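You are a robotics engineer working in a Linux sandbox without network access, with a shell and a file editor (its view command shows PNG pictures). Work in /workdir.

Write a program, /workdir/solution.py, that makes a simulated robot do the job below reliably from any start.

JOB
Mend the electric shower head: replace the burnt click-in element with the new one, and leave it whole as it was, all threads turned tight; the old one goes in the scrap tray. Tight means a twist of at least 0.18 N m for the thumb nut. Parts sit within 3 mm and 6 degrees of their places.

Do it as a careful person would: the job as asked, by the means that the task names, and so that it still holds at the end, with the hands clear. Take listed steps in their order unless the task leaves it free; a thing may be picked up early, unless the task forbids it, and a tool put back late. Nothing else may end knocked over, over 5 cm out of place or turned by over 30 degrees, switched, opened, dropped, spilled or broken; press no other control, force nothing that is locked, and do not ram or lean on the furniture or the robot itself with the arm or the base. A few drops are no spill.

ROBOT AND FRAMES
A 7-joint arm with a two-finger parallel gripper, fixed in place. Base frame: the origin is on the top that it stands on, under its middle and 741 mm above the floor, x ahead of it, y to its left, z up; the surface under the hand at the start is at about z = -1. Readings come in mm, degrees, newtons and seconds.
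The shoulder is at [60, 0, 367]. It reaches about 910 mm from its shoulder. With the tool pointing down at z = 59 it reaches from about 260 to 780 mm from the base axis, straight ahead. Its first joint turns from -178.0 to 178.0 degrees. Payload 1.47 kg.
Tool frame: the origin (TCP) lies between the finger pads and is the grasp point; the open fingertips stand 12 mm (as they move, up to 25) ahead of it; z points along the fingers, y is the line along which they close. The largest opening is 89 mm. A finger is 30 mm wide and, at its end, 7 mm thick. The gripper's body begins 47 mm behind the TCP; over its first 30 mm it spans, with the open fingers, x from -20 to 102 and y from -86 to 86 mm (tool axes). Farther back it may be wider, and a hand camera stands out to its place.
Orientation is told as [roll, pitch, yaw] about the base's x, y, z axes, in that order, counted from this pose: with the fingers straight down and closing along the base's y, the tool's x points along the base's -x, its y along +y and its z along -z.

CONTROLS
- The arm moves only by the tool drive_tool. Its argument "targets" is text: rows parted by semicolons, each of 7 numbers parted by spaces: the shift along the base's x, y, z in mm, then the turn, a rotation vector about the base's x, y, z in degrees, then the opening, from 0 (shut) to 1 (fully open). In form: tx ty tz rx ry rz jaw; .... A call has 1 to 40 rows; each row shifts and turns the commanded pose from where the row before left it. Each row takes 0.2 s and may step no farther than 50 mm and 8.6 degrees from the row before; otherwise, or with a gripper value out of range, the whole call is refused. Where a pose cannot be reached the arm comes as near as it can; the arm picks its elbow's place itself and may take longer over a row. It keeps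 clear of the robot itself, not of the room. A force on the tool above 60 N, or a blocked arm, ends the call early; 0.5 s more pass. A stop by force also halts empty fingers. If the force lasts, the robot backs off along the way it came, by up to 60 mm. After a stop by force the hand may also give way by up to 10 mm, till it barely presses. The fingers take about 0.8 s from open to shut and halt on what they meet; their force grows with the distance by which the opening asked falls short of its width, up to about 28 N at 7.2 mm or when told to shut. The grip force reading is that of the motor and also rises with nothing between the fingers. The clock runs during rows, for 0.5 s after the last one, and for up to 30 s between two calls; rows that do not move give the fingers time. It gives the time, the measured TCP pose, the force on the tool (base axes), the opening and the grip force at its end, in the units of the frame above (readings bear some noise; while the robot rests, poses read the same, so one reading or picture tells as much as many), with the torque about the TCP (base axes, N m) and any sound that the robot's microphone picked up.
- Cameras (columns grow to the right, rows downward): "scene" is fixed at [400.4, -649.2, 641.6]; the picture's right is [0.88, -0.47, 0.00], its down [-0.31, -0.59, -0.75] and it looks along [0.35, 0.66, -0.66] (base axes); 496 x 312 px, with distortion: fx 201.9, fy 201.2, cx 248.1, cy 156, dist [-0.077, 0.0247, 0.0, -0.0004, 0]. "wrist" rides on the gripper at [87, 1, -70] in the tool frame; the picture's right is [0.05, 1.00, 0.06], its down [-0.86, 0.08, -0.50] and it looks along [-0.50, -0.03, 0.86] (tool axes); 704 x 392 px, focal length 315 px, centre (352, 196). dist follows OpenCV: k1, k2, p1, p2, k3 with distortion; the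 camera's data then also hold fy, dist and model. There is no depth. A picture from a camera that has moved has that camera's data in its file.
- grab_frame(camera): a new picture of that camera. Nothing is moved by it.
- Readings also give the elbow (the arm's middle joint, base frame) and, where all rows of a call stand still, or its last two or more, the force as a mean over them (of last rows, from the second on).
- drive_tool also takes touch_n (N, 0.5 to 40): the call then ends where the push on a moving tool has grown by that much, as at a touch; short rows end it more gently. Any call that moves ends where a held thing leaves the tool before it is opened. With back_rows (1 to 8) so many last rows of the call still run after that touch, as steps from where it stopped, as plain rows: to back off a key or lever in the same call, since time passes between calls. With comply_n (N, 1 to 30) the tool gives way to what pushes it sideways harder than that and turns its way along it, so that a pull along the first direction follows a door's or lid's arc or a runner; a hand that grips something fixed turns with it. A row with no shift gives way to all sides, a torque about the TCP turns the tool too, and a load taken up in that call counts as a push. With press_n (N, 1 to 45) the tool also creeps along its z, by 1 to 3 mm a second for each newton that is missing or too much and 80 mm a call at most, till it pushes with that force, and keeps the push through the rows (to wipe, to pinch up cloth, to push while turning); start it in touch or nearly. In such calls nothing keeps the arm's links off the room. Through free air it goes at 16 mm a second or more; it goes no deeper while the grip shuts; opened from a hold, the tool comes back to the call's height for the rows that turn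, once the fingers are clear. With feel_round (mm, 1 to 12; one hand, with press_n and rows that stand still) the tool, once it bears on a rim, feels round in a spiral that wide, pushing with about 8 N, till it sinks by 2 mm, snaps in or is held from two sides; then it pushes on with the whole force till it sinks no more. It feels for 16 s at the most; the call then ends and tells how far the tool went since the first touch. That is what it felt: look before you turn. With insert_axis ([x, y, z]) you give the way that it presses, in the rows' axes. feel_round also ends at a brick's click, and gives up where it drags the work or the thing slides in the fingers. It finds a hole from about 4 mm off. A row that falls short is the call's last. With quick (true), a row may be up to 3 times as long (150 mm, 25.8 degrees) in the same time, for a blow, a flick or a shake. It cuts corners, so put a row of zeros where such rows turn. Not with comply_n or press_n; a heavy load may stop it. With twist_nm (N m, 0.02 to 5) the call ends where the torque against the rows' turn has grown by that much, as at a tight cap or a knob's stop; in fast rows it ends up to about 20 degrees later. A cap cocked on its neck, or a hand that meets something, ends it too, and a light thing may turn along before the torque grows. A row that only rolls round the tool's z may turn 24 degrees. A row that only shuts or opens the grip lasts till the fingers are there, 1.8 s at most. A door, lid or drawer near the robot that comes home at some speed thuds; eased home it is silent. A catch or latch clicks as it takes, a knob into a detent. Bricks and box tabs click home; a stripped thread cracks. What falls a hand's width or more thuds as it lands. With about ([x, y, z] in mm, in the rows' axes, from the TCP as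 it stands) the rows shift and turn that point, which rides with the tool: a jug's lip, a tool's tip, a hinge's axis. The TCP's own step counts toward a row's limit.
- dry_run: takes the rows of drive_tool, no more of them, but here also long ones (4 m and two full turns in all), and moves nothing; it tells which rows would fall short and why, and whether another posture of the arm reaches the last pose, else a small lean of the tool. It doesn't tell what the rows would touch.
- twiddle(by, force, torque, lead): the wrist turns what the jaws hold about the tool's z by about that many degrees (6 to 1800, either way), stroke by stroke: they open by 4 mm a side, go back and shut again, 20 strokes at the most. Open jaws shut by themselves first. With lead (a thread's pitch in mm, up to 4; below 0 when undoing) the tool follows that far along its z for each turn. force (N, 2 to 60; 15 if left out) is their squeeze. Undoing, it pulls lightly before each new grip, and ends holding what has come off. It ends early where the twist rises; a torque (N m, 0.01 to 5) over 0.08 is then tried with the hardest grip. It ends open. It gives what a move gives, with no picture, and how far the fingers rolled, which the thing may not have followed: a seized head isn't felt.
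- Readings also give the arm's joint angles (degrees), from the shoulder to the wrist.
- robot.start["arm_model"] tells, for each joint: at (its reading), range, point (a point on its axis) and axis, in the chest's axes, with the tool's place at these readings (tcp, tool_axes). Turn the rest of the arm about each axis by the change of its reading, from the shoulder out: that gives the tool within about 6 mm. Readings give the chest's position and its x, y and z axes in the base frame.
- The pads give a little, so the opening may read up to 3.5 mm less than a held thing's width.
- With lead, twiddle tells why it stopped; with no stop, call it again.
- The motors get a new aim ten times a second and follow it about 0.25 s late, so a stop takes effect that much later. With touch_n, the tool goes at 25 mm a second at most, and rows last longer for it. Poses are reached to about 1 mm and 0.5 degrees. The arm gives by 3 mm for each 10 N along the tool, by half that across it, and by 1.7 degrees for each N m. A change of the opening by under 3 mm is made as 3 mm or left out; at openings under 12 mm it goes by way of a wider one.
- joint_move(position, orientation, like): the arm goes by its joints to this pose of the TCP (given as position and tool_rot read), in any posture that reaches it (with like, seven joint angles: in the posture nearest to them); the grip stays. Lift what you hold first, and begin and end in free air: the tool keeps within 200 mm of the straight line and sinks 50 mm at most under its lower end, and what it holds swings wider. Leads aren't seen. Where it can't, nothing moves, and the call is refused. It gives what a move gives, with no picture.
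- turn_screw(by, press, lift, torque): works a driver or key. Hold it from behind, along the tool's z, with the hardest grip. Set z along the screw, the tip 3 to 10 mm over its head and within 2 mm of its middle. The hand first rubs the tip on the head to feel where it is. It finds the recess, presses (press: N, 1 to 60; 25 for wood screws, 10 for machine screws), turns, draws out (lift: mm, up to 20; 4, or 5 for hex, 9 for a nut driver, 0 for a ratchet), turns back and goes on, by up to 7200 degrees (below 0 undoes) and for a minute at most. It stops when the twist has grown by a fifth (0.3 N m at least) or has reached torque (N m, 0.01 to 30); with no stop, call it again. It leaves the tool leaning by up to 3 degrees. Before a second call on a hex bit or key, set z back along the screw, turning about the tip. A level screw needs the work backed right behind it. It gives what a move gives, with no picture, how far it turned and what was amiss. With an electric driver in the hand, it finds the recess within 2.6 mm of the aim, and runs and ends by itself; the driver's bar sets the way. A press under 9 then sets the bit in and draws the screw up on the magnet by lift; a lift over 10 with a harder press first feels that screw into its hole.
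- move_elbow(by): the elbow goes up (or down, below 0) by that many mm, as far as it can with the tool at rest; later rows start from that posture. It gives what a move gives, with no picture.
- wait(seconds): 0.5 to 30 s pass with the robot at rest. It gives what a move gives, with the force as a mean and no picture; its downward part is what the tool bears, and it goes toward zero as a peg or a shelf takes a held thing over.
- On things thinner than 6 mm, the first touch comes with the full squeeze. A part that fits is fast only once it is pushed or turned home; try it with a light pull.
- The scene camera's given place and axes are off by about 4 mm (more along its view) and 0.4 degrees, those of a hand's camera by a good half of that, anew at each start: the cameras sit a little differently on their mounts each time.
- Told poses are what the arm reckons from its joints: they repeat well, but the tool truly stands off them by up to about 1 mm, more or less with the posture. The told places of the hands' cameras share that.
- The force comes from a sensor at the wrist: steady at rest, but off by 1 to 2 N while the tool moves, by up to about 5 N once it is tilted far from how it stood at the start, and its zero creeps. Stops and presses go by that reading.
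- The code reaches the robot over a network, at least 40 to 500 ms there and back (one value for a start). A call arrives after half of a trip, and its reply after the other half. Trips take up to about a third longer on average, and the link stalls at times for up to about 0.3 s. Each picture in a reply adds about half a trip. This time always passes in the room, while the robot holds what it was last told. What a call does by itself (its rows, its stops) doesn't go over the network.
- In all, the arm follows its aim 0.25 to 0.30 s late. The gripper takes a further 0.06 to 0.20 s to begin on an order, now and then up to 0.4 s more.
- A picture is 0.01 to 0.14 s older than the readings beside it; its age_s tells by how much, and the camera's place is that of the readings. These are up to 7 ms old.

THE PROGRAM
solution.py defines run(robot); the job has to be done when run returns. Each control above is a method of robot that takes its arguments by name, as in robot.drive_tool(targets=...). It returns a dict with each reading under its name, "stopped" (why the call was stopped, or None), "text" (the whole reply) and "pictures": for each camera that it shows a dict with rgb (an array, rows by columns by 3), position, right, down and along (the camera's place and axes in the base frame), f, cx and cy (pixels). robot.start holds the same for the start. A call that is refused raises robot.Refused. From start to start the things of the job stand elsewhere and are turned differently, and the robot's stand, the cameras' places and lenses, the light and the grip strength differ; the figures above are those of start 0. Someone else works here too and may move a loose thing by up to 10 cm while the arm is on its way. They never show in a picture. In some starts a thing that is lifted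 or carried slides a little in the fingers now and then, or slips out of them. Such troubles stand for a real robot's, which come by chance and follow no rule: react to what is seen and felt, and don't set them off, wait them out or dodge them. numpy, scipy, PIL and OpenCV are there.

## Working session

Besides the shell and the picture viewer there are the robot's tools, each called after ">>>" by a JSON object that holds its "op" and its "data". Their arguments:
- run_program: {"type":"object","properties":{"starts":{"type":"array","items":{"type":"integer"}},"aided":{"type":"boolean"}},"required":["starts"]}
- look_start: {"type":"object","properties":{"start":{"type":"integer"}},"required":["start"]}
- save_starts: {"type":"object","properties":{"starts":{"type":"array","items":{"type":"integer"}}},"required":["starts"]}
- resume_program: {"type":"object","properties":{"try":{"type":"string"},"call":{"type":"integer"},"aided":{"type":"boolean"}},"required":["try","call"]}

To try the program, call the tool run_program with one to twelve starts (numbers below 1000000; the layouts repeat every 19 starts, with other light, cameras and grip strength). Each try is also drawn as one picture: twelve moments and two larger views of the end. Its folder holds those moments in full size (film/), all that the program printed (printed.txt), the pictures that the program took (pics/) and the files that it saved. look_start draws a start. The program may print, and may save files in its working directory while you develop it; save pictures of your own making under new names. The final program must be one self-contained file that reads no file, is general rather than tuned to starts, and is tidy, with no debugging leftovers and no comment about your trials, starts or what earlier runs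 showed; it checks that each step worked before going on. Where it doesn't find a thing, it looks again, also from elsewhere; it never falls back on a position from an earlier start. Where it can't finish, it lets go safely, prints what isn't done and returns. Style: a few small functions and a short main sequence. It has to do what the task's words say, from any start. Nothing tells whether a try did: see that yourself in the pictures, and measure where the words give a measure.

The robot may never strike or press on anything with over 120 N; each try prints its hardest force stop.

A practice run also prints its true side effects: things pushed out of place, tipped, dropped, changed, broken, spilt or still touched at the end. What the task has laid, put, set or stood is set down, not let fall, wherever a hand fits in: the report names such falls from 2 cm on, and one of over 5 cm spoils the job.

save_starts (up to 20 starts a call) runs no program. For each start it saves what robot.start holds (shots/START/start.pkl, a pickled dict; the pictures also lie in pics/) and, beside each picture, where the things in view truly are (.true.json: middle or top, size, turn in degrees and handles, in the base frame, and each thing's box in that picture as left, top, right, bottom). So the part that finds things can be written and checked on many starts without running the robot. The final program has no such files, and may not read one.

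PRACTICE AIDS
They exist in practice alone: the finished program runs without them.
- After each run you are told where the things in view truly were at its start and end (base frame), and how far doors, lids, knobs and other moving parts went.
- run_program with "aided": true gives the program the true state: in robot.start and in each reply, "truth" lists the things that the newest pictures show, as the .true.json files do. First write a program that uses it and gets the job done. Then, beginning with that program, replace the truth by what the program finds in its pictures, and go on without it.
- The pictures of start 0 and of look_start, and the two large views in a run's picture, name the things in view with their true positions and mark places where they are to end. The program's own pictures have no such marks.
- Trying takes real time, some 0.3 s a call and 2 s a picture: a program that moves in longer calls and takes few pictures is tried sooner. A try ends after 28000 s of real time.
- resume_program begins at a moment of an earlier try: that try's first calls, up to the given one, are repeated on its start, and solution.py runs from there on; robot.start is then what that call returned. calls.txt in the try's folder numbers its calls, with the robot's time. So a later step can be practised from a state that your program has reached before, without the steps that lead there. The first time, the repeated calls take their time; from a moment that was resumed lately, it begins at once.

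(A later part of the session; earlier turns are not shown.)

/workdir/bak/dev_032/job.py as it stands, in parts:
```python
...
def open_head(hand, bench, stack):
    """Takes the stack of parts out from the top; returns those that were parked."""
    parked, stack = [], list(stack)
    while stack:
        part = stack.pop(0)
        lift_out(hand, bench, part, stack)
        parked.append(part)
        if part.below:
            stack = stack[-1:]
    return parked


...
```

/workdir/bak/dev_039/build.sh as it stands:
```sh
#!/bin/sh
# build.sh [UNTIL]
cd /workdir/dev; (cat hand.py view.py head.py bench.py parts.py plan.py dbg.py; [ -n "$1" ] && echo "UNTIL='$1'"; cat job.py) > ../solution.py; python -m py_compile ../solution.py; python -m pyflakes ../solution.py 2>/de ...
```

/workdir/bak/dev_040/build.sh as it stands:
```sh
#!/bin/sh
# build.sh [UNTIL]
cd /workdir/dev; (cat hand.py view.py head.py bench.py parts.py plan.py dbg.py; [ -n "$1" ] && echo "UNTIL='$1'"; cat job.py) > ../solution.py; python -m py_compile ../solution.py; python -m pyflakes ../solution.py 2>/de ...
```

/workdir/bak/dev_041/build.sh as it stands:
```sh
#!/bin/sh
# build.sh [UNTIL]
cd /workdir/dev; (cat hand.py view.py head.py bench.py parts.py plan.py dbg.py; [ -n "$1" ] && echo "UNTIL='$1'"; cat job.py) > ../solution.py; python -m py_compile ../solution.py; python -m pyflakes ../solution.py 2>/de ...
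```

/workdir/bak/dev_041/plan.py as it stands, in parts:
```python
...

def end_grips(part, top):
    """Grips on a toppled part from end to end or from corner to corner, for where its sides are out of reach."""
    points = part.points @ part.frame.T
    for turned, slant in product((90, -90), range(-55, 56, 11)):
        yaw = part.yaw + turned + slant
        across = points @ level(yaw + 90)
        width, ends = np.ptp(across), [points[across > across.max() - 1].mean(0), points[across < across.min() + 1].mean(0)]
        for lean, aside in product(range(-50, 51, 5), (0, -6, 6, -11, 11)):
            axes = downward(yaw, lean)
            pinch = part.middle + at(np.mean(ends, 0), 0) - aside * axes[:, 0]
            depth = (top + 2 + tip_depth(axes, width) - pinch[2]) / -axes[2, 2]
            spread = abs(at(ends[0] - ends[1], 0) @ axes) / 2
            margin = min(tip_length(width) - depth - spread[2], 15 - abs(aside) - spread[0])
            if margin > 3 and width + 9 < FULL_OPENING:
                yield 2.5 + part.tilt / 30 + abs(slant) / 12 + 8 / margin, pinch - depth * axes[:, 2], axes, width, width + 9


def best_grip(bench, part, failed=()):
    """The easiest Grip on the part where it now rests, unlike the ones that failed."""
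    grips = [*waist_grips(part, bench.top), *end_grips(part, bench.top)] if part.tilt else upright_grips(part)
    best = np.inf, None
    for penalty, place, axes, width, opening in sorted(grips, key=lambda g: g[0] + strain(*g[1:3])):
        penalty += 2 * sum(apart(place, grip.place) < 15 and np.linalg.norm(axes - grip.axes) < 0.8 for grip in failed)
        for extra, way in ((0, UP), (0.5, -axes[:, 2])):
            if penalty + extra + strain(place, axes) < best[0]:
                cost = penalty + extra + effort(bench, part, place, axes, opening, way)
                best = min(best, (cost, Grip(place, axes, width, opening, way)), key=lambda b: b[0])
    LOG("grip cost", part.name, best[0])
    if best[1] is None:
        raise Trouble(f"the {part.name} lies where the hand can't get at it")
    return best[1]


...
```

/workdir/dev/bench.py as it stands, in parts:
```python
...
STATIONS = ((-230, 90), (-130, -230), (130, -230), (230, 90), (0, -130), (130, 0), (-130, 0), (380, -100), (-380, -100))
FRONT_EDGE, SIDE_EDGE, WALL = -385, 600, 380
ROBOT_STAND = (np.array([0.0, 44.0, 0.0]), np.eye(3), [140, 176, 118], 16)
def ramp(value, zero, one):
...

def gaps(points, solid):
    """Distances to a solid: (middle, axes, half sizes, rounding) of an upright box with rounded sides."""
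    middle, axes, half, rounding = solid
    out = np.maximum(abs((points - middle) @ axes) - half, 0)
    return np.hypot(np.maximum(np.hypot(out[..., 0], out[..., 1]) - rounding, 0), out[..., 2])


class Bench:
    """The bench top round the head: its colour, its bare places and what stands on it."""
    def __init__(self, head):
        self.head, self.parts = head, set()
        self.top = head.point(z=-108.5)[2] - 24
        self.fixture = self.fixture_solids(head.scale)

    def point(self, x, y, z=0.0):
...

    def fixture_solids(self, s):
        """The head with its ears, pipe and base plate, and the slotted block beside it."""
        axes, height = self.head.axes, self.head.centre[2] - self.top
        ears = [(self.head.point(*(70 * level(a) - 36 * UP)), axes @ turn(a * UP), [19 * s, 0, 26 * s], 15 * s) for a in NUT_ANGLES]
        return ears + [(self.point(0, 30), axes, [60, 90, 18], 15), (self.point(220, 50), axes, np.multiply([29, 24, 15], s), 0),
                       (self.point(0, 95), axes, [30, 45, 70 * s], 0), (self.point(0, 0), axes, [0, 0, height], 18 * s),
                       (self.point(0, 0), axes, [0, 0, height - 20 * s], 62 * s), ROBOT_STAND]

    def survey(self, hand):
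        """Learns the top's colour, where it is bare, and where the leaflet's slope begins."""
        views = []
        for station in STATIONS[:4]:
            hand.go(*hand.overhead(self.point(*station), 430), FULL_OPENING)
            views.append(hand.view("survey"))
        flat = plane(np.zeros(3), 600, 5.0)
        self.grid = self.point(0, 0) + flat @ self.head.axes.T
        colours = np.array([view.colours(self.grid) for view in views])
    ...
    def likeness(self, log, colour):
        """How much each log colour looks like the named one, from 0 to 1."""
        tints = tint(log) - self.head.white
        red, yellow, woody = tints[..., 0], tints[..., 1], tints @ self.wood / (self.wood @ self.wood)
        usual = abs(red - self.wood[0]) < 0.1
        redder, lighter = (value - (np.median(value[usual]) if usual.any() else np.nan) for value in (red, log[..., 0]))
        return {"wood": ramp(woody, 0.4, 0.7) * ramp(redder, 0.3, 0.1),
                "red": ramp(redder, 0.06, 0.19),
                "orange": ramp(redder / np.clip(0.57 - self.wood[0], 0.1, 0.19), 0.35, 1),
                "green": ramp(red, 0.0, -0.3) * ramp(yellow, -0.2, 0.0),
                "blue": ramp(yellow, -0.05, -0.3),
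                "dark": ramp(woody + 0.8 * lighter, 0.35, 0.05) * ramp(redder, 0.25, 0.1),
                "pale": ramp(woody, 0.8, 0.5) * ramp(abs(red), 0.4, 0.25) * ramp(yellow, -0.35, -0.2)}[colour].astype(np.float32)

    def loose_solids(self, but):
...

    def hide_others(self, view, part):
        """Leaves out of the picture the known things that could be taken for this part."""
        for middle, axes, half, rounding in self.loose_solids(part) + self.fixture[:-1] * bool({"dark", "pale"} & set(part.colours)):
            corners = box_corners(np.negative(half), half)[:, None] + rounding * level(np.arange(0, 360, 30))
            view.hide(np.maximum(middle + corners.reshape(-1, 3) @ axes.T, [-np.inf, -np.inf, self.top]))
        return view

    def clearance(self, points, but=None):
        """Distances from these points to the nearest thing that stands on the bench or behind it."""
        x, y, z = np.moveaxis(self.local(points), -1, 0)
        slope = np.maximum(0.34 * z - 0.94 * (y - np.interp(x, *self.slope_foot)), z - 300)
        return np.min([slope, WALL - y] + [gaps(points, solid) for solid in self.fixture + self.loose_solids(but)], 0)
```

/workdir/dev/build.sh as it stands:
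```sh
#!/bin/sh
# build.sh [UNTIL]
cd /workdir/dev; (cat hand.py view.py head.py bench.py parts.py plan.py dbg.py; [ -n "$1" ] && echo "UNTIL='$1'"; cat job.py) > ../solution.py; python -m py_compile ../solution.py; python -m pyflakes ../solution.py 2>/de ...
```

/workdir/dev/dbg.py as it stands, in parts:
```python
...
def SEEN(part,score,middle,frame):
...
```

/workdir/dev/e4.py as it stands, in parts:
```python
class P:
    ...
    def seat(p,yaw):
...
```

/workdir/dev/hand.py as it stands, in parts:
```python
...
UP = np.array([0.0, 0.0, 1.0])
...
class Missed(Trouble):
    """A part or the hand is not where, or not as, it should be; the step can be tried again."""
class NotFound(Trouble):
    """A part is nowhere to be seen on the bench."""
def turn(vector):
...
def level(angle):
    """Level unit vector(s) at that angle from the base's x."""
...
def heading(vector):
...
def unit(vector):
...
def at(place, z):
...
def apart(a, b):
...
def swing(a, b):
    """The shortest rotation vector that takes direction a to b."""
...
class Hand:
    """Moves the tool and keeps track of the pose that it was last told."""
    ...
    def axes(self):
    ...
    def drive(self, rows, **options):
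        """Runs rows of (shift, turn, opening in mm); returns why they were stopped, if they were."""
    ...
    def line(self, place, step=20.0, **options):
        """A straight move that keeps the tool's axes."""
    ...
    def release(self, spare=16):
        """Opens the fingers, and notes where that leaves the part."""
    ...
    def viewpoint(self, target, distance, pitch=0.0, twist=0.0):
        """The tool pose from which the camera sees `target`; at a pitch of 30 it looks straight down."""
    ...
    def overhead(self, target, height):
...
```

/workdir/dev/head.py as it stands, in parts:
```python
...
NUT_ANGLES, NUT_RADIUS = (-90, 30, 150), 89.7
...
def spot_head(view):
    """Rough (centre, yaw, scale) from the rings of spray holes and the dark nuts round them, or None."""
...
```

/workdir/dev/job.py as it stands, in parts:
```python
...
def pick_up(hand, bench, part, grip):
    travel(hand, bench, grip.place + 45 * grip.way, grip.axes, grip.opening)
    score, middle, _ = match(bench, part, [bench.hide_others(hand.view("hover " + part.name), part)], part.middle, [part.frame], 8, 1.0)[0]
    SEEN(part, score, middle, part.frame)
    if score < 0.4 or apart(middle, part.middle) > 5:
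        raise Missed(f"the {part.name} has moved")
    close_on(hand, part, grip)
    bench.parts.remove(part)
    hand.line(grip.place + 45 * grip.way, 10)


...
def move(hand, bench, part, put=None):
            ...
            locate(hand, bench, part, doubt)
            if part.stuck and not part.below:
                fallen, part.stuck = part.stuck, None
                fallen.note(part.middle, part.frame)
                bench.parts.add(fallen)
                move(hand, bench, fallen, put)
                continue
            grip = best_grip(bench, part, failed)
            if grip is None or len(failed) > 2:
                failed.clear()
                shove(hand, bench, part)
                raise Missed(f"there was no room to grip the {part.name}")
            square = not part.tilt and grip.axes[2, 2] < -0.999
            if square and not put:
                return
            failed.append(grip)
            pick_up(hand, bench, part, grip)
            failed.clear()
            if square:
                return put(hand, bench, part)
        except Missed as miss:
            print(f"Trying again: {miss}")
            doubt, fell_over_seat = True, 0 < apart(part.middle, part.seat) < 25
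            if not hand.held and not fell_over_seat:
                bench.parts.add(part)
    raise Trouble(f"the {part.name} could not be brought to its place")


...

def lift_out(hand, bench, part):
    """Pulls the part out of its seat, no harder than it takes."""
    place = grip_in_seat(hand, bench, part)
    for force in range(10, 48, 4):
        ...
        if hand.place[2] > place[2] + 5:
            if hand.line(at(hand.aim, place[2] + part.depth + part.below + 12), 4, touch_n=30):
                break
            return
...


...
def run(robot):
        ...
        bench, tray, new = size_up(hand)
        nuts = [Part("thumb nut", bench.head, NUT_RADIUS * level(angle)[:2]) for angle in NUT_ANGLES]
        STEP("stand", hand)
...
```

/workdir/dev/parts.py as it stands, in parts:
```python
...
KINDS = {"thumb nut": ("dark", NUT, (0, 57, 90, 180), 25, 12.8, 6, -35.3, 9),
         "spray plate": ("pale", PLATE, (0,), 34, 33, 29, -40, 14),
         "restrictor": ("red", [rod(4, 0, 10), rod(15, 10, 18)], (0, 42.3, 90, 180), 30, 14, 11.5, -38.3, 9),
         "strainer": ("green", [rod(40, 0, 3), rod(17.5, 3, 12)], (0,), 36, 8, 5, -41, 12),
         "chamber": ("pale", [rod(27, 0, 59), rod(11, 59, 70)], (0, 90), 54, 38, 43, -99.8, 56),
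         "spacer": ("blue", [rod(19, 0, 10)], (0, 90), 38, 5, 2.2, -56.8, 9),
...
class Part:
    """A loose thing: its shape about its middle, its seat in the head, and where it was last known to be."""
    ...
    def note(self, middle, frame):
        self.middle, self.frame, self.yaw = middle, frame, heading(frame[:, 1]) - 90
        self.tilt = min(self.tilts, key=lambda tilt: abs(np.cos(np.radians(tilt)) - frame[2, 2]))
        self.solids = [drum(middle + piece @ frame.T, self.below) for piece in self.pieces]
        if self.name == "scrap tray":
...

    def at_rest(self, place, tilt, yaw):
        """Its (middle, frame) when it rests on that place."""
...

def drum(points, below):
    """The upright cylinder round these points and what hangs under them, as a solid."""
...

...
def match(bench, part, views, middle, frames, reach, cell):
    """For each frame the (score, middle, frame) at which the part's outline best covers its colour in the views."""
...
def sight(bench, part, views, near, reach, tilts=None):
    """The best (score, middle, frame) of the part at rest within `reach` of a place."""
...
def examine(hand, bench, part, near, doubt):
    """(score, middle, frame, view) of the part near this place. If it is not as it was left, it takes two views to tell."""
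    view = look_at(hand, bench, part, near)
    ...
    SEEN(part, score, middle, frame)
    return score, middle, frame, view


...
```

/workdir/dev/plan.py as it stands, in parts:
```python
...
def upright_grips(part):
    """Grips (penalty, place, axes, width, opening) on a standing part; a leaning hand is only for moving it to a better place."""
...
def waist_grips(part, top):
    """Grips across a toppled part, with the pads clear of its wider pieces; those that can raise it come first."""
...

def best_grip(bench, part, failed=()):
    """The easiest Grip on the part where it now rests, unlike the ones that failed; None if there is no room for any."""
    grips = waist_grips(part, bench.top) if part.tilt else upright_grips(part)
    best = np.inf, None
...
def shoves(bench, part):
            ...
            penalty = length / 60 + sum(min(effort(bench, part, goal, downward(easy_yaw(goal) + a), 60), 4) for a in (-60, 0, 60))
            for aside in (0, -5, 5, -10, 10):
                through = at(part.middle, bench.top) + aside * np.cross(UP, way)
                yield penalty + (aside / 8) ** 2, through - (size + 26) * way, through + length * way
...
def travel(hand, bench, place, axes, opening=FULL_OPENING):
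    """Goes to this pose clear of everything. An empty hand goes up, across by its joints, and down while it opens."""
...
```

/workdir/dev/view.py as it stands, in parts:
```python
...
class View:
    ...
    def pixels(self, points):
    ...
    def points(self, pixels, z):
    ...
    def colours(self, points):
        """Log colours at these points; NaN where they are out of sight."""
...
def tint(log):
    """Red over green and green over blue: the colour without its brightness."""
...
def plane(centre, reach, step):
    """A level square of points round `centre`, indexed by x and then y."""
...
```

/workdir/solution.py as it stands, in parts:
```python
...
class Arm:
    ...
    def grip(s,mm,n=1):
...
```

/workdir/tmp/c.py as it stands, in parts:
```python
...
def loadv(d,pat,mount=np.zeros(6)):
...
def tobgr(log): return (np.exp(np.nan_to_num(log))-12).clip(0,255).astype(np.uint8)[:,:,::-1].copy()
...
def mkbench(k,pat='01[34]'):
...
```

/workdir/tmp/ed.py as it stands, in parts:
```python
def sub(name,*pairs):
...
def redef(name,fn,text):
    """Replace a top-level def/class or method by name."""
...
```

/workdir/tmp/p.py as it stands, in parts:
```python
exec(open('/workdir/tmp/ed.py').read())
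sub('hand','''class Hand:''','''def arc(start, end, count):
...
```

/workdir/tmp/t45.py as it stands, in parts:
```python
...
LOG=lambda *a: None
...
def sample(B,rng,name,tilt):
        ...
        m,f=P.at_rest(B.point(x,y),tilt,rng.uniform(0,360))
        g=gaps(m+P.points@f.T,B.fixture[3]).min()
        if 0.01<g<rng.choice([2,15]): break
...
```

```bash
cd /workdir; python - <<'EOF'
exec(open('/workdir/tmp/ed.py').read())
old=open('/workdir/bak/dev_041/plan.py').read()
eg=old[old.index('def end_grips'):old.index('def best_grip')]
sub('plan','def best_grip(',eg+'def best_grip(','grips = waist_grips(part, bench.top) if','grips = [*waist_grips(part, bench.top), *end_grips(part, bench.top)] if',
'''            for aside in (0, -5, 5, -10, 10):
                through''','''            penalty += max(abs(apart(goal, SHOULDER) - 480) - 200, 0) / 10
            for aside in (0, -5, 5, -10, 10):
                through''')
sub('job','''            if hand.line(at(hand.aim, place[2] + part.depth + part.below + 12), 4, touch_n=30):
''','''            if part.below:
                ease_off(hand, place[2] + part.depth + 2.5)
            if hand.line(at(hand.aim, place[2] + part.depth + part.below + 12), 4, touch_n=30):
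''','def lift_out(','''def ease_off(hand, z):
    """Rocks the held part just over its seat, so that what clings loosely under it slides back into place."""
    hand.line(at(hand.aim, z), 4, touch_n=30)
    for _ in range(6):
        hand.drive([[*3.5 * side * hand.aim_axes[:, 1], 0, 0, 0, 0] for side in (1, 1, -1, -1, -1, -1, 1, 1) * 5])


def lift_out(''')
EOF
cat > tmp/t48.py <<'EOF'
exec(open('/workdir/tmp/c.py').read())
B,V=mkbench(122,'045'); H=B.head
vs=loadv(B.d,'seated_new')+loadv(B.d,'seated_chamber')
ims=[]
for v in vs:
    im=cv2.resize((255*(tobgr(v.log)/255.)**0.7).astype(np.uint8),None,fx=1.6,fy=1.6,interpolation=cv2.INTER_CUBIC)
    for r,z,col in eval(sys.argv[1]):
        for a in range(0,360,12):
            p=v.pixels(H.point(*(r*level(a)[:2]),z-133))*1.6+.3
            cv2.circle(im,tuple(p.round().astype(int)),1,col,-1)
    ims.append(im[40:620,200:920])
cv2.imwrite('tmp/m1.png',np.hstack(ims))
v=vs[1]
for n,pts in (('chamber top',[H.point(*(20*level(a)[:2]),-41) for a in range(0,360,60)]),('cup rim',[H.point(*(59*level(a)[:2]),-40) for a in range(0,360,60)]),('cup in',[H.point(*(45*level(a)[:2]),-70) for a in range(0,360,60)])):
    print(n,(tint(v.colours(np.array(pts)))-H.white).T)
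EOF
python tmp/t48.py "[(62,93,(0,0,255)),(57,93,(0,255,0)),(50,60,(255,0,0)),(42,33,(0,255,255)),(22,41,(255,0,255))]"
```

```text
chamber top [[-0.05 -0.05 -0.07 -0.04 -0.04 -0.02]
 [-0.05 -0.08 -0.07 -0.09 -0.07 -0.09]]
cup rim [[0.01 0.03 0.01 0.04 0.06 0.01]
 [0.06 0.05 0.05 0.15 0.19 0.1 ]]
cup in [[ 0.01  0.02  0.   -0.05 -0.04  0.  ]
 [ 0.05  0.14  0.05 -0.09 -0.08  0.1 ]]
```

View /workdir/tmp/m1.png

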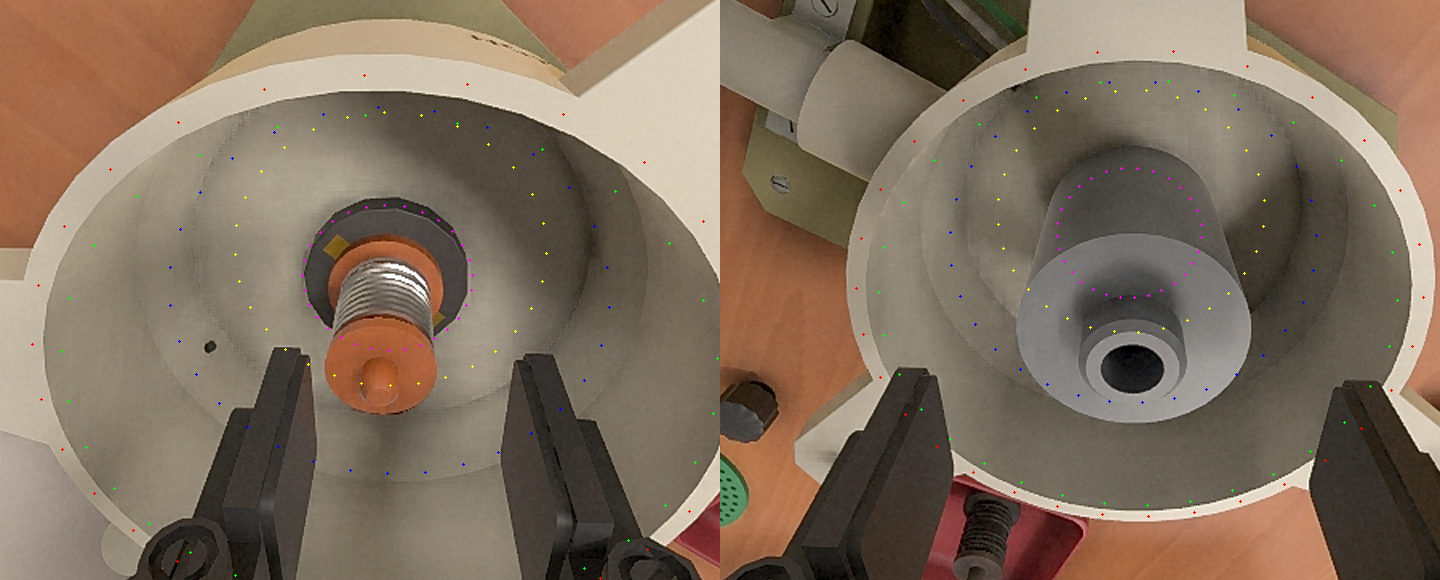

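```bash
cd /workdir; cat > tmp/t49.py <<'EOF'
exec(open('/workdir/tmp/c.py').read())
for d in sorted(glob.glob('runs/04[015]_start1*')):
    if not glob.glob(d+'/v*seated_chamber*') or not glob.glob(d+'/v*seated_new*'): continue
    B,V=mkbench(int(d[14:]),d[5:8]); H=B.head
    cal=loadv(d,'cal')[0]; ring=lambda r,z,A=range(0,360,10): np.array([H.point(*(r*level(a)[:2]),z-133) for a in A])
    br=np.nanmedian(cal.colours(ring(13,133)).mean(-1))
    v=loadv(d,'seated_chamber')[0]; w=loadv(d,'seated_new')[0]
    def st(v,p): c=v.colours(p); t=tint(c)-H.white; s=t[...,1]+t[...,0]; return '%5.2f %5.2f L%4.1f %4.1f'%(*np.nanpercentile(s,[10,90]),*np.nanpercentile(c.mean(-1)-br,[10,90]))
    a=heading(v.eye-H.centre)-H.yaw
    print(d[14:],'top',st(v,ring(21,92)),'side',st(v,ring(27,60,a+np.arange(-50,51,5))),'cup',st(w,np.vstack([ring(40,33),ring(60,75)])),'nut',st(cal,ring(89.7,116,NUT_ANGLES))[-10:],'base',st(cal,B.point(0,0,18)+np.array([[x,y,0] for x in(-62,62) for y in (-62,-55,110,100)])@H.axes.T))
EOF
python tmp/t49.py
```

```text
100 top -0.16 -0.14 L-0.8 -0.6 side -0.03 -0.01 L-1.2 -1.0 cup  0.03  0.21 L-1.1  0.1 nut L-1.1 -0.8 base  0.19  0.44 L-0.9 -0.3
101 top -0.15 -0.11 L-0.5 -0.3 side -0.04 -0.00 L-1.4 -1.0 cup  0.02  0.18 L-1.3 -0.3 nut L-1.2 -0.9 base  0.00  0.32 L-1.3  0.0
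102 top -0.14 -0.12 L-0.8 -0.5 side -0.06 -0.04 L-1.4 -1.0 cup -0.02  0.08 L-0.9 -0.4 nut L-1.2 -0.9 base  0.01  0.24 L-1.0  0.0
103 top -0.13 -0.11 L-0.7 -0.5 side -0.11 -0.06 L-1.2 -0.9 cup -0.01  0.06 L-0.9 -0.1 nut L-1.2 -0.8 base  0.02  0.31 L-1.0  0.0
105 top -0.17 -0.13 L-0.8 -0.6 side -0.07 -0.02 L-1.1 -1.1 cup -0.01  0.11 L-0.7 -0.1 nut L-1.1 -0.8 base  0.01  0.31 L-0.9  0.0
111 top -0.18 -0.14 L-0.8 -0.5 side -0.11 -0.08 L-1.1 -0.9 cup -0.03  0.11 L-0.9 -0.3 nut L-1.1 -0.8 base  0.01  0.31 L-1.1  0.0
113 top -0.16 -0.13 L-1.0 -0.6 side -0.08 -0.05 L-1.3 -1.0 cup -0.01  0.10 L-0.9 -0.3 nut L-1.2 -1.0 base -0.01  0.28 L-1.1  0.0
116 top -0.15 -0.13 L-0.8 -0.5 side -0.05 -0.01 L-1.2 -1.0 cup  0.03  0.19 L-1.1  0.1 nut L-1.3 -0.9 base -0.01  0.43 L-1.2  0.0
120 top -0.19 -0.13 L-0.7 -0.5 side -0.11 -0.02 L-1.2 -0.9 cup -0.01  0.11 L-1.1  0.1 nut L-1.1 -0.8 base  0.07  0.28 L-0.9 -0.3
122 top -0.13 -0.10 L-0.7 -0.3 side -0.05  0.02 L-1.3 -1.0 cup  0.04  0.18 L-1.3 -0.1 nut L-1.3 -0.9 base -0.00  0.39 L-1.3  0.1
123 top -0.14 -0.12 L-0.5 -0.3 side -0.14 -0.09 L-1.3 -0.9 cup -0.01  0.09 L-1.4 -0.2 nut L-1.1 -0.8 base -0.00  0.27 L-1.0 -0.2
124 top -0.17 -0.15 L-0.9 -0.6 side -0.15 -0.06 L-1.3 -0.9 cup -0.01  0.10 L-1.4 -0.3 nut L-1.2 -0.9 base  0.01  0.24 L-1.2  0.0
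126 top -0.16 -0.12 L-0.8 -0.3 side -0.05  0.01 L-1.3 -0.8 cup -0.02  0.10 L-1.0 -0.2 nut L-1.1 -0.8 base  0.06  0.28 L-1.0 -0.2
127 top -0.16 -0.14 L-0.5 -0.4 side -0.09 -0.04 L-1.3 -0.9 cup  0.02  0.17 L-1.2  0.1 nut L-1.0 -0.8 base  0.03  0.37 L-1.1 -0.5
128 top -0.16 -0.13 L-0.9 -0.7 side -0.04 -0.01 L-1.3 -1.2 cup  0.01  0.13 L-1.3 -0.3 nut L-1.3 -1.1 base  0.00  0.35 L-1.1  0.0
129 top -0.16 -0.13 L-0.9 -0.7 side -0.12 -0.07 L-1.2 -1.1 cup -0.03  0.08 L-1.2 -0.2 nut L-1.2 -0.9 base  0.01  0.42 L-0.9  0.0
130 top -0.17 -0.14 L-1.0 -0.8 side -0.13 -0.03 L-1.4 -1.2 cup -0.01  0.07 L-1.3 -0.0 nut L-1.2 -0.9 base  0.00  0.31 L-1.1  0.0
131 top -0.13 -0.11 L-0.9 -0.6 side -0.03 -0.00 L-1.4 -1.1 cup  0.03  0.24 L-1.4 -0.2 nut L-1.1 -0.8 base  0.17  0.40 L-0.9 -0.4
```

```bash
cd /workdir; rm -rf bak/dev_048; cp -r dev bak/dev_048; python - <<'EOF'
exec(open('/workdir/tmp/ed.py').read())
redef('bench','gaps','''
def gaps(points, solid):
    """Distances to a solid: (middle, axes, half sizes, rounding) of an upright box with rounded sides; a tube if that is negative."""
    middle, axes, half, rounding = solid
    out = np.maximum(abs((points - middle) @ axes) - half, 0)
    beside = np.hypot(out[..., 0], out[..., 1]) - abs(rounding)
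    return np.hypot(np.maximum(abs(beside) - 2 if rounding < 0 else beside, 0), out[..., 2])
''')
redef('bench','fixture_solids','''
    def fixture_solids(self, s):
        """The head with its ears, pipe and base plate, and the slotted block beside it."""
        axes, height = self.head.axes, self.head.centre[2] - self.top
        ears = [(self.head.point(*(70 * level(a) - 36 * UP)), axes @ turn(a * UP), [19 * s, 0, 26 * s], 15 * s) for a in NUT_ANGLES]
        return ears + [(self.point(0, 0), axes, [0, 0, height], 18 * s), (self.point(0, 0), axes, [0, 0, height - 20 * s], 64 * s),
                       (self.point(0, 30), axes, [60, 90, 18], 15), (self.point(0, 100), axes, [30, 40, 70 * s], 0),
                       (self.point(220, 50), axes, np.multiply([29, 24, 15], s), 0), ROBOT_STAND]

    def opened_solids(self, s):
        """The same without the head's loose parts: the cup's socket, floor, wall and ears."""
        axes, point = self.head.axes, self.head.point
        cup = [(point(z=-110), axes, [0, 0, high * s], radius * s) for radius, high in ((22, 18), (60, 10), (-56, 19), (-62, 70))]
        ears = [(point(*(84 * level(a) - 44 * UP)), axes @ turn(a * UP), [7 * s, 0, 17 * s], 15 * s) for a in NUT_ANGLES]
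        return cup + ears + self.fixture[5:]
''')
sub('bench','''(value - (np.median(value[usual]) if usual.any() else np.nan) for value in (red, log[..., 0]))''',
'''(value - (np.median(value[usual]) if usual.any() else other)
                           for value, other in ((red, self.wood[0]), (log[..., 0], np.nan)))''',
'''                "dark": ramp(''','''                "grey": ramp(red + yellow, 0.02, -0.05) * ramp(red + yellow, -0.45, -0.3) * ramp(red, -0.2, -0.12),
                "dark": ramp(''',
'''        for middle, axes, half, rounding in self.loose_solids(part) + self.fixture[:-1] * bool({"dark", "pale"} & set(part.colours)):
''','''        alike = self.fixture[:-1] if {"dark", "pale"} & set(part.colours) else []
        for middle, axes, half, rounding in [*self.loose_solids(part), *alike, *more]:
''','def hide_others(self, view, part):','def hide_others(self, view, part, more=()):',
'''        return np.min([slope, WALL - y] + [gaps(points, solid) for solid in self.fixture + self.loose_solids(but)], 0)''',
'''        solids = (but.nest if but and but.nest else self.fixture) + self.loose_solids(but)
        return np.min([slope, WALL - y] + [gaps(points, solid) for solid in solids], 0)''')
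sub('parts','''        self.middle, self.frame, self.yaw = middle, frame, heading(frame[:, 1]) - 90
''','''        self.middle, self.frame, self.yaw = middle, frame, heading(frame[:, 1]) - 90
        self.nest = None  # the solids round it, if it has fallen onto the head
''')
redef('parts','guesses','')
redef('parts','locate','''
def fit_fallen(bench, part, views):
    """The best (score, middle, frame) of the part at any height and tilt on the head."""
    grids = np.array([plane(bench.head.point(z=z), 130, 3.0) for z in range(-105, 10, 5)])
    votes = sum(np.nan_to_num(bench.likeness(view.colours(grids), *part.colours)) for view in views)
    near = grids.reshape(-1, 3)[ndimage.gaussian_filter(votes ** 2, (0, part.radius / 5, part.radius / 5)).argmax()]
    frames = [turn(yaw * UP) @ turn([0, tilt, 0]) for tilt in range(0, int(max(30, *part.tilts)) + 31, 15) for yaw in range(0, 360, 20)]
    cell = max(part.radius, 20) / 40
    fit = max((match(bench, part, views, near + z * UP, frames, 15, 3 * cell)[0] for z in range(-18, 13, 6)), key=lambda f: f[0])
    for step in (9, 6, 6, 3, 3):
        frames = [fit[2] @ turn([x, y, 0]) for x, y in product((-step, 0, step), repeat=2)]
        fit = max((match(bench, part, views, fit[1] + z * step / 3 * UP, frames, 6 * cell, cell)[0] for z in (-1, 0, 1)), key=lambda f: f[0])
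    return fit


def fit_fallen_plate(bench, plate, views):
    """The same for the plate, which is as white as the cup: its rings of holes show where it is."""
    pixels = [(view, view.pixels(rough[0] - 17 * UP)) for view in views if (rough := spot_head(view))]
    if len(pixels) < 2:
        return 0, plate.middle, plate.frame
    sights = [[view.points(pixel, z) for view, pixel in pixels] for z in plate.seat[2] + np.arange(-20, 40)]
    return 1, np.mean(sights[np.var(sights, 1).sum(1).argmin()], 0) - 3 * UP, plate.frame


def examine_head(hand, bench, part):
    """(score, middle, frame, view, nest) of the part, if it lies on or in the head."""
    names, head, views = list(KINDS), bench.head, []
    seated = [Part(name, head) for name in names[names.index(part.name) + 1:7]]
    seated += [nut for nut in thumb_nuts(head) if nut.name == part.name and apart(nut.seat, part.seat)]
    nest = bench.opened_solids(head.scale) + [solid for other in seated for solid in other.solids]
    twin, (colour, shares) = Part(part.name, head), next(iter(part.colours.items()))
    twin.colours = {"grey" if colour in ("dark", "pale") else colour: shares}
    alike = nest[:1] + [solid for other in seated if other.name == part.name for solid in other.solids]
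    part.solids = []
    for twist in (-110, 0, 110):
        travel(hand, bench, *hand.viewpoint(head.point(z=-40), 205, 8, twist))
        views.append(bench.hide_others(hand.view("head " + part.name), twin, alike if colour == "dark" else ()))
    fit = (fit_fallen_plate if part.name == "spray plate" else fit_fallen)(bench, twin, views)
    SEEN(part, *fit)
    return *fit, views[0], nest


def sightings(hand, bench, part, doubt):
    """Examines where the part may be: where it was last known, the head, and whatever looks like it from high up."""
    last = at(part.middle, bench.top)
    rest = part.at_rest(last, part.tilt, part.yaw)[0]
    over_head = apart(last, bench.head.centre) < 130 and part.middle[2] > rest[2] + 10
    if over_head:
        yield examine_head(hand, bench, part)
    yield examine(hand, bench, part, rest, doubt)
    for count, station in enumerate([last] + sorted((bench.point(*place) for place in STATIONS), key=lambda place: apart(place, last))):
        if count == 3 and not over_head:
            yield examine_head(hand, bench, part)
        travel(hand, bench, *hand.overhead(station, 430))
        score, middle, _ = sight(bench, part, [bench.hide_others(hand.view("wide " + part.name), part)], station, 300)
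        LOG("wide", part.name, score, middle)
        if score > 0.5:
            yield examine(hand, bench, part, middle, doubt)


def locate(hand, bench, part, doubt=False):
    """Finds how the part rests, and returns a view of it."""
    fits = []
    for fit in sightings(hand, bench, part, doubt):
        fits.append(fit)
        if fit[0] > part.good_score:
            break
    score, middle, frame, view, nest = max(fits, key=lambda fit: fit[0])
    if score < 0.6:
        raise NotFound(f"the {part.name} was not found")
    if middle[2] < bench.top + part.below:
        part.below = 0.0
    part.note(middle, frame)
    part.nest = nest
    return view
''')
sub('parts','''    return score, middle, frame, view
''','''    return score, middle, frame, view, None
''','"""(score, middle, frame, view) of the part near','"""(score, middle, frame, view, None) of the part near',
'def drum(','''def thumb_nuts(head):
    return [Part("thumb nut", head, NUT_RADIUS * level(angle)[:2]) for angle in NUT_ANGLES]


def drum(''')
sub('plan','''def best_grip(''','''def resting_grips(part, top):
    return [*waist_grips(part, top), *end_grips(part, top)] if part.tilt else upright_grips(part)


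def fallen_grips(bench, part):
    """Grips on a part that lies askew on the head: those for its nearest way to rest, tipped along with it."""
    twin, axis = Part(part.name, bench.head), part.frame[:, 2]
    twin.note(*twin.at_rest(at(part.middle, 0), part.tilt, heading(axis)))
    tipping = turn(swing(twin.frame[:, 2], axis))
    for (penalty, place, axes, width, _), roll in product(resting_grips(twin, 0), range(-36, 37, 9) if part.tilt else [0]):
        rolled = turn(roll * axis) @ tipping
        for spare in (7, 18):
            yield penalty / 3 + 14 / spare, part.middle + rolled @ (place - twin.middle), rolled @ axes, width, width + spare


def best_grip(''','''    grips = [*waist_grips(part, bench.top), *end_grips(part, bench.top)] if part.tilt else upright_grips(part)
''','''    grips = fallen_grips(bench, part) if part.nest else resting_grips(part, bench.top)
''')
sub('job','''    score, middle, _ = match(bench, part, [bench.hide_others(hand.view("hover " + part.name), part)], part.middle, [part.frame], 8, 1.0)[0]
    SEEN(part, score, middle, part.frame)
    if score < 0.4 or apart(middle, part.middle) > 5:
        raise Missed(f"the {part.name} has moved")
''','''    if not part.nest:
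        view = bench.hide_others(hand.view("hover " + part.name), part)
        score, middle, _ = match(bench, part, [view], part.middle, [part.frame], 8, 1.0)[0]
        SEEN(part, score, middle, part.frame)
        if score < 0.4 or apart(middle, part.middle) > 5:
            raise Missed(f"the {part.name} has moved")
''','''            if grip is None or len(failed) > 2:
''','''            if grip is None and part.nest:
                break
            if grip is None or (len(failed) > 2 and not part.nest):
''','square = not part.tilt and grip','square = not part.tilt and not part.nest and grip',
'True, 0 < apart(part.middle, part.seat) < 25','True, "dark" in part.colours and 0 < apart(part.middle, part.seat) < 25',
'[Part("thumb nut", bench.head, NUT_RADIUS * level(angle)[:2]) for angle in NUT_ANGLES]','thumb_nuts(bench.head)')
EOF
sed -i 's/B.fixture\[3\]/B.fixture[5]/' tmp/t45.py; cat dev/slip.py; sh dev/build.sh
```

```text
RNG=np.random.default_rng(int(_time.time()*1000)%100000); ARMED=[None]
_drive=Hand.drive
def drive(self,rows,**o):
    """drops the held part once it has been carried ARMED mm"""
    if self.held and self.opening==0 and ARMED[0] is not None and not o:
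        rows=np.array(rows,float); way=np.cumsum(np.linalg.norm(rows[:,:3],axis=1))
        if way[-1]>20:
            if way[-1]>ARMED[0]:
                i=int(np.argmax(way>ARMED[0])); ARMED[0]=None; part=self.held
                rows=rows[:i+2]; rows[i:,6]=self.width+10
                print('EMULATED SLIP',part.name)
                self.held=None; _drive(self,rows); _drive(self,[self.still(0)]); self.held=part; self.release()
                raise Missed('emulated slip')
            ARMED[0]-=way[-1]
    return _drive(self,rows,**o)
Hand.drive=drive
1529 ../solution.py
```

```bash
cd /workdir; python - <<'EOF'
exec(open('/workdir/tmp/ed.py').read())
sub('job','''            raise Missed(f"the {part.name} has moved")
''','''            raise Missed(f"the {part.name} has moved")
    elif part.tilt:
        axis, across = part.frame[:, 2], unit(np.cross(part.frame[:, 2], grip.axes[:, 2]))
        part.frame = np.column_stack([np.cross(across, axis), across, axis])
''')
EOF
cat > dev/slip2.py <<'EOF'

RNG=np.random.default_rng(int(_time.time()*1000)%100000); ARMED=[None]; DONE=set()
_drive=Hand.drive; _carry=carry
def carry(hand,bench,place,axes):
    p=hand.held; out=apart(hand.aim,p.seat)<12; back=apart(place,p.seat)<12
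    if (out or back) and (id(p),out) not in DONE:
        DONE.add((id(p),out))
        if RNG.random()<CHANCE.get(p.name,(0,0))[int(back)]: ARMED[0]=(p.seat,RNG.uniform(0,25 if 'nut' in p.name else 60))
    return _carry(hand,bench,place,axes)
def drive(self,rows,**o):
    if self.held and ARMED[0] is not None and not o:
        (c,r),ARMED[0]=ARMED[0],None
        rows=np.array(rows,float); P=self.aim+np.cumsum(rows[:,:3],0)
        i=int(abs(apart(P.T,c)-r).argmin()); part=self.held
        rows=rows[:i+1]; rows[max(i-1,0):,6]=self.width+8
        self.held=None; _drive(self,rows); self.held=part; self.release()
        print('EMULATED SLIP',part.name,'r %.0f'%apart(P[i],c))
        self.robot.wait(seconds=1)
        raise Missed('emulated slip')
    return _drive(self,rows,**o)
Hand.drive=drive
EOF
sh dev/build.sh tighten; (echo 'CHANCE={"spray plate":(.3,1),"restrictor":(.6,1),"strainer":(.5,1),"chamber":(.5,1),"spacer":(.5,.7),"burnt element":(.5,0),"new element":(0,.8),"thumb nut":(0,1)}'; cat dev/slip2.py) >> solution.py
```

```text
1533 ../solution.py
```

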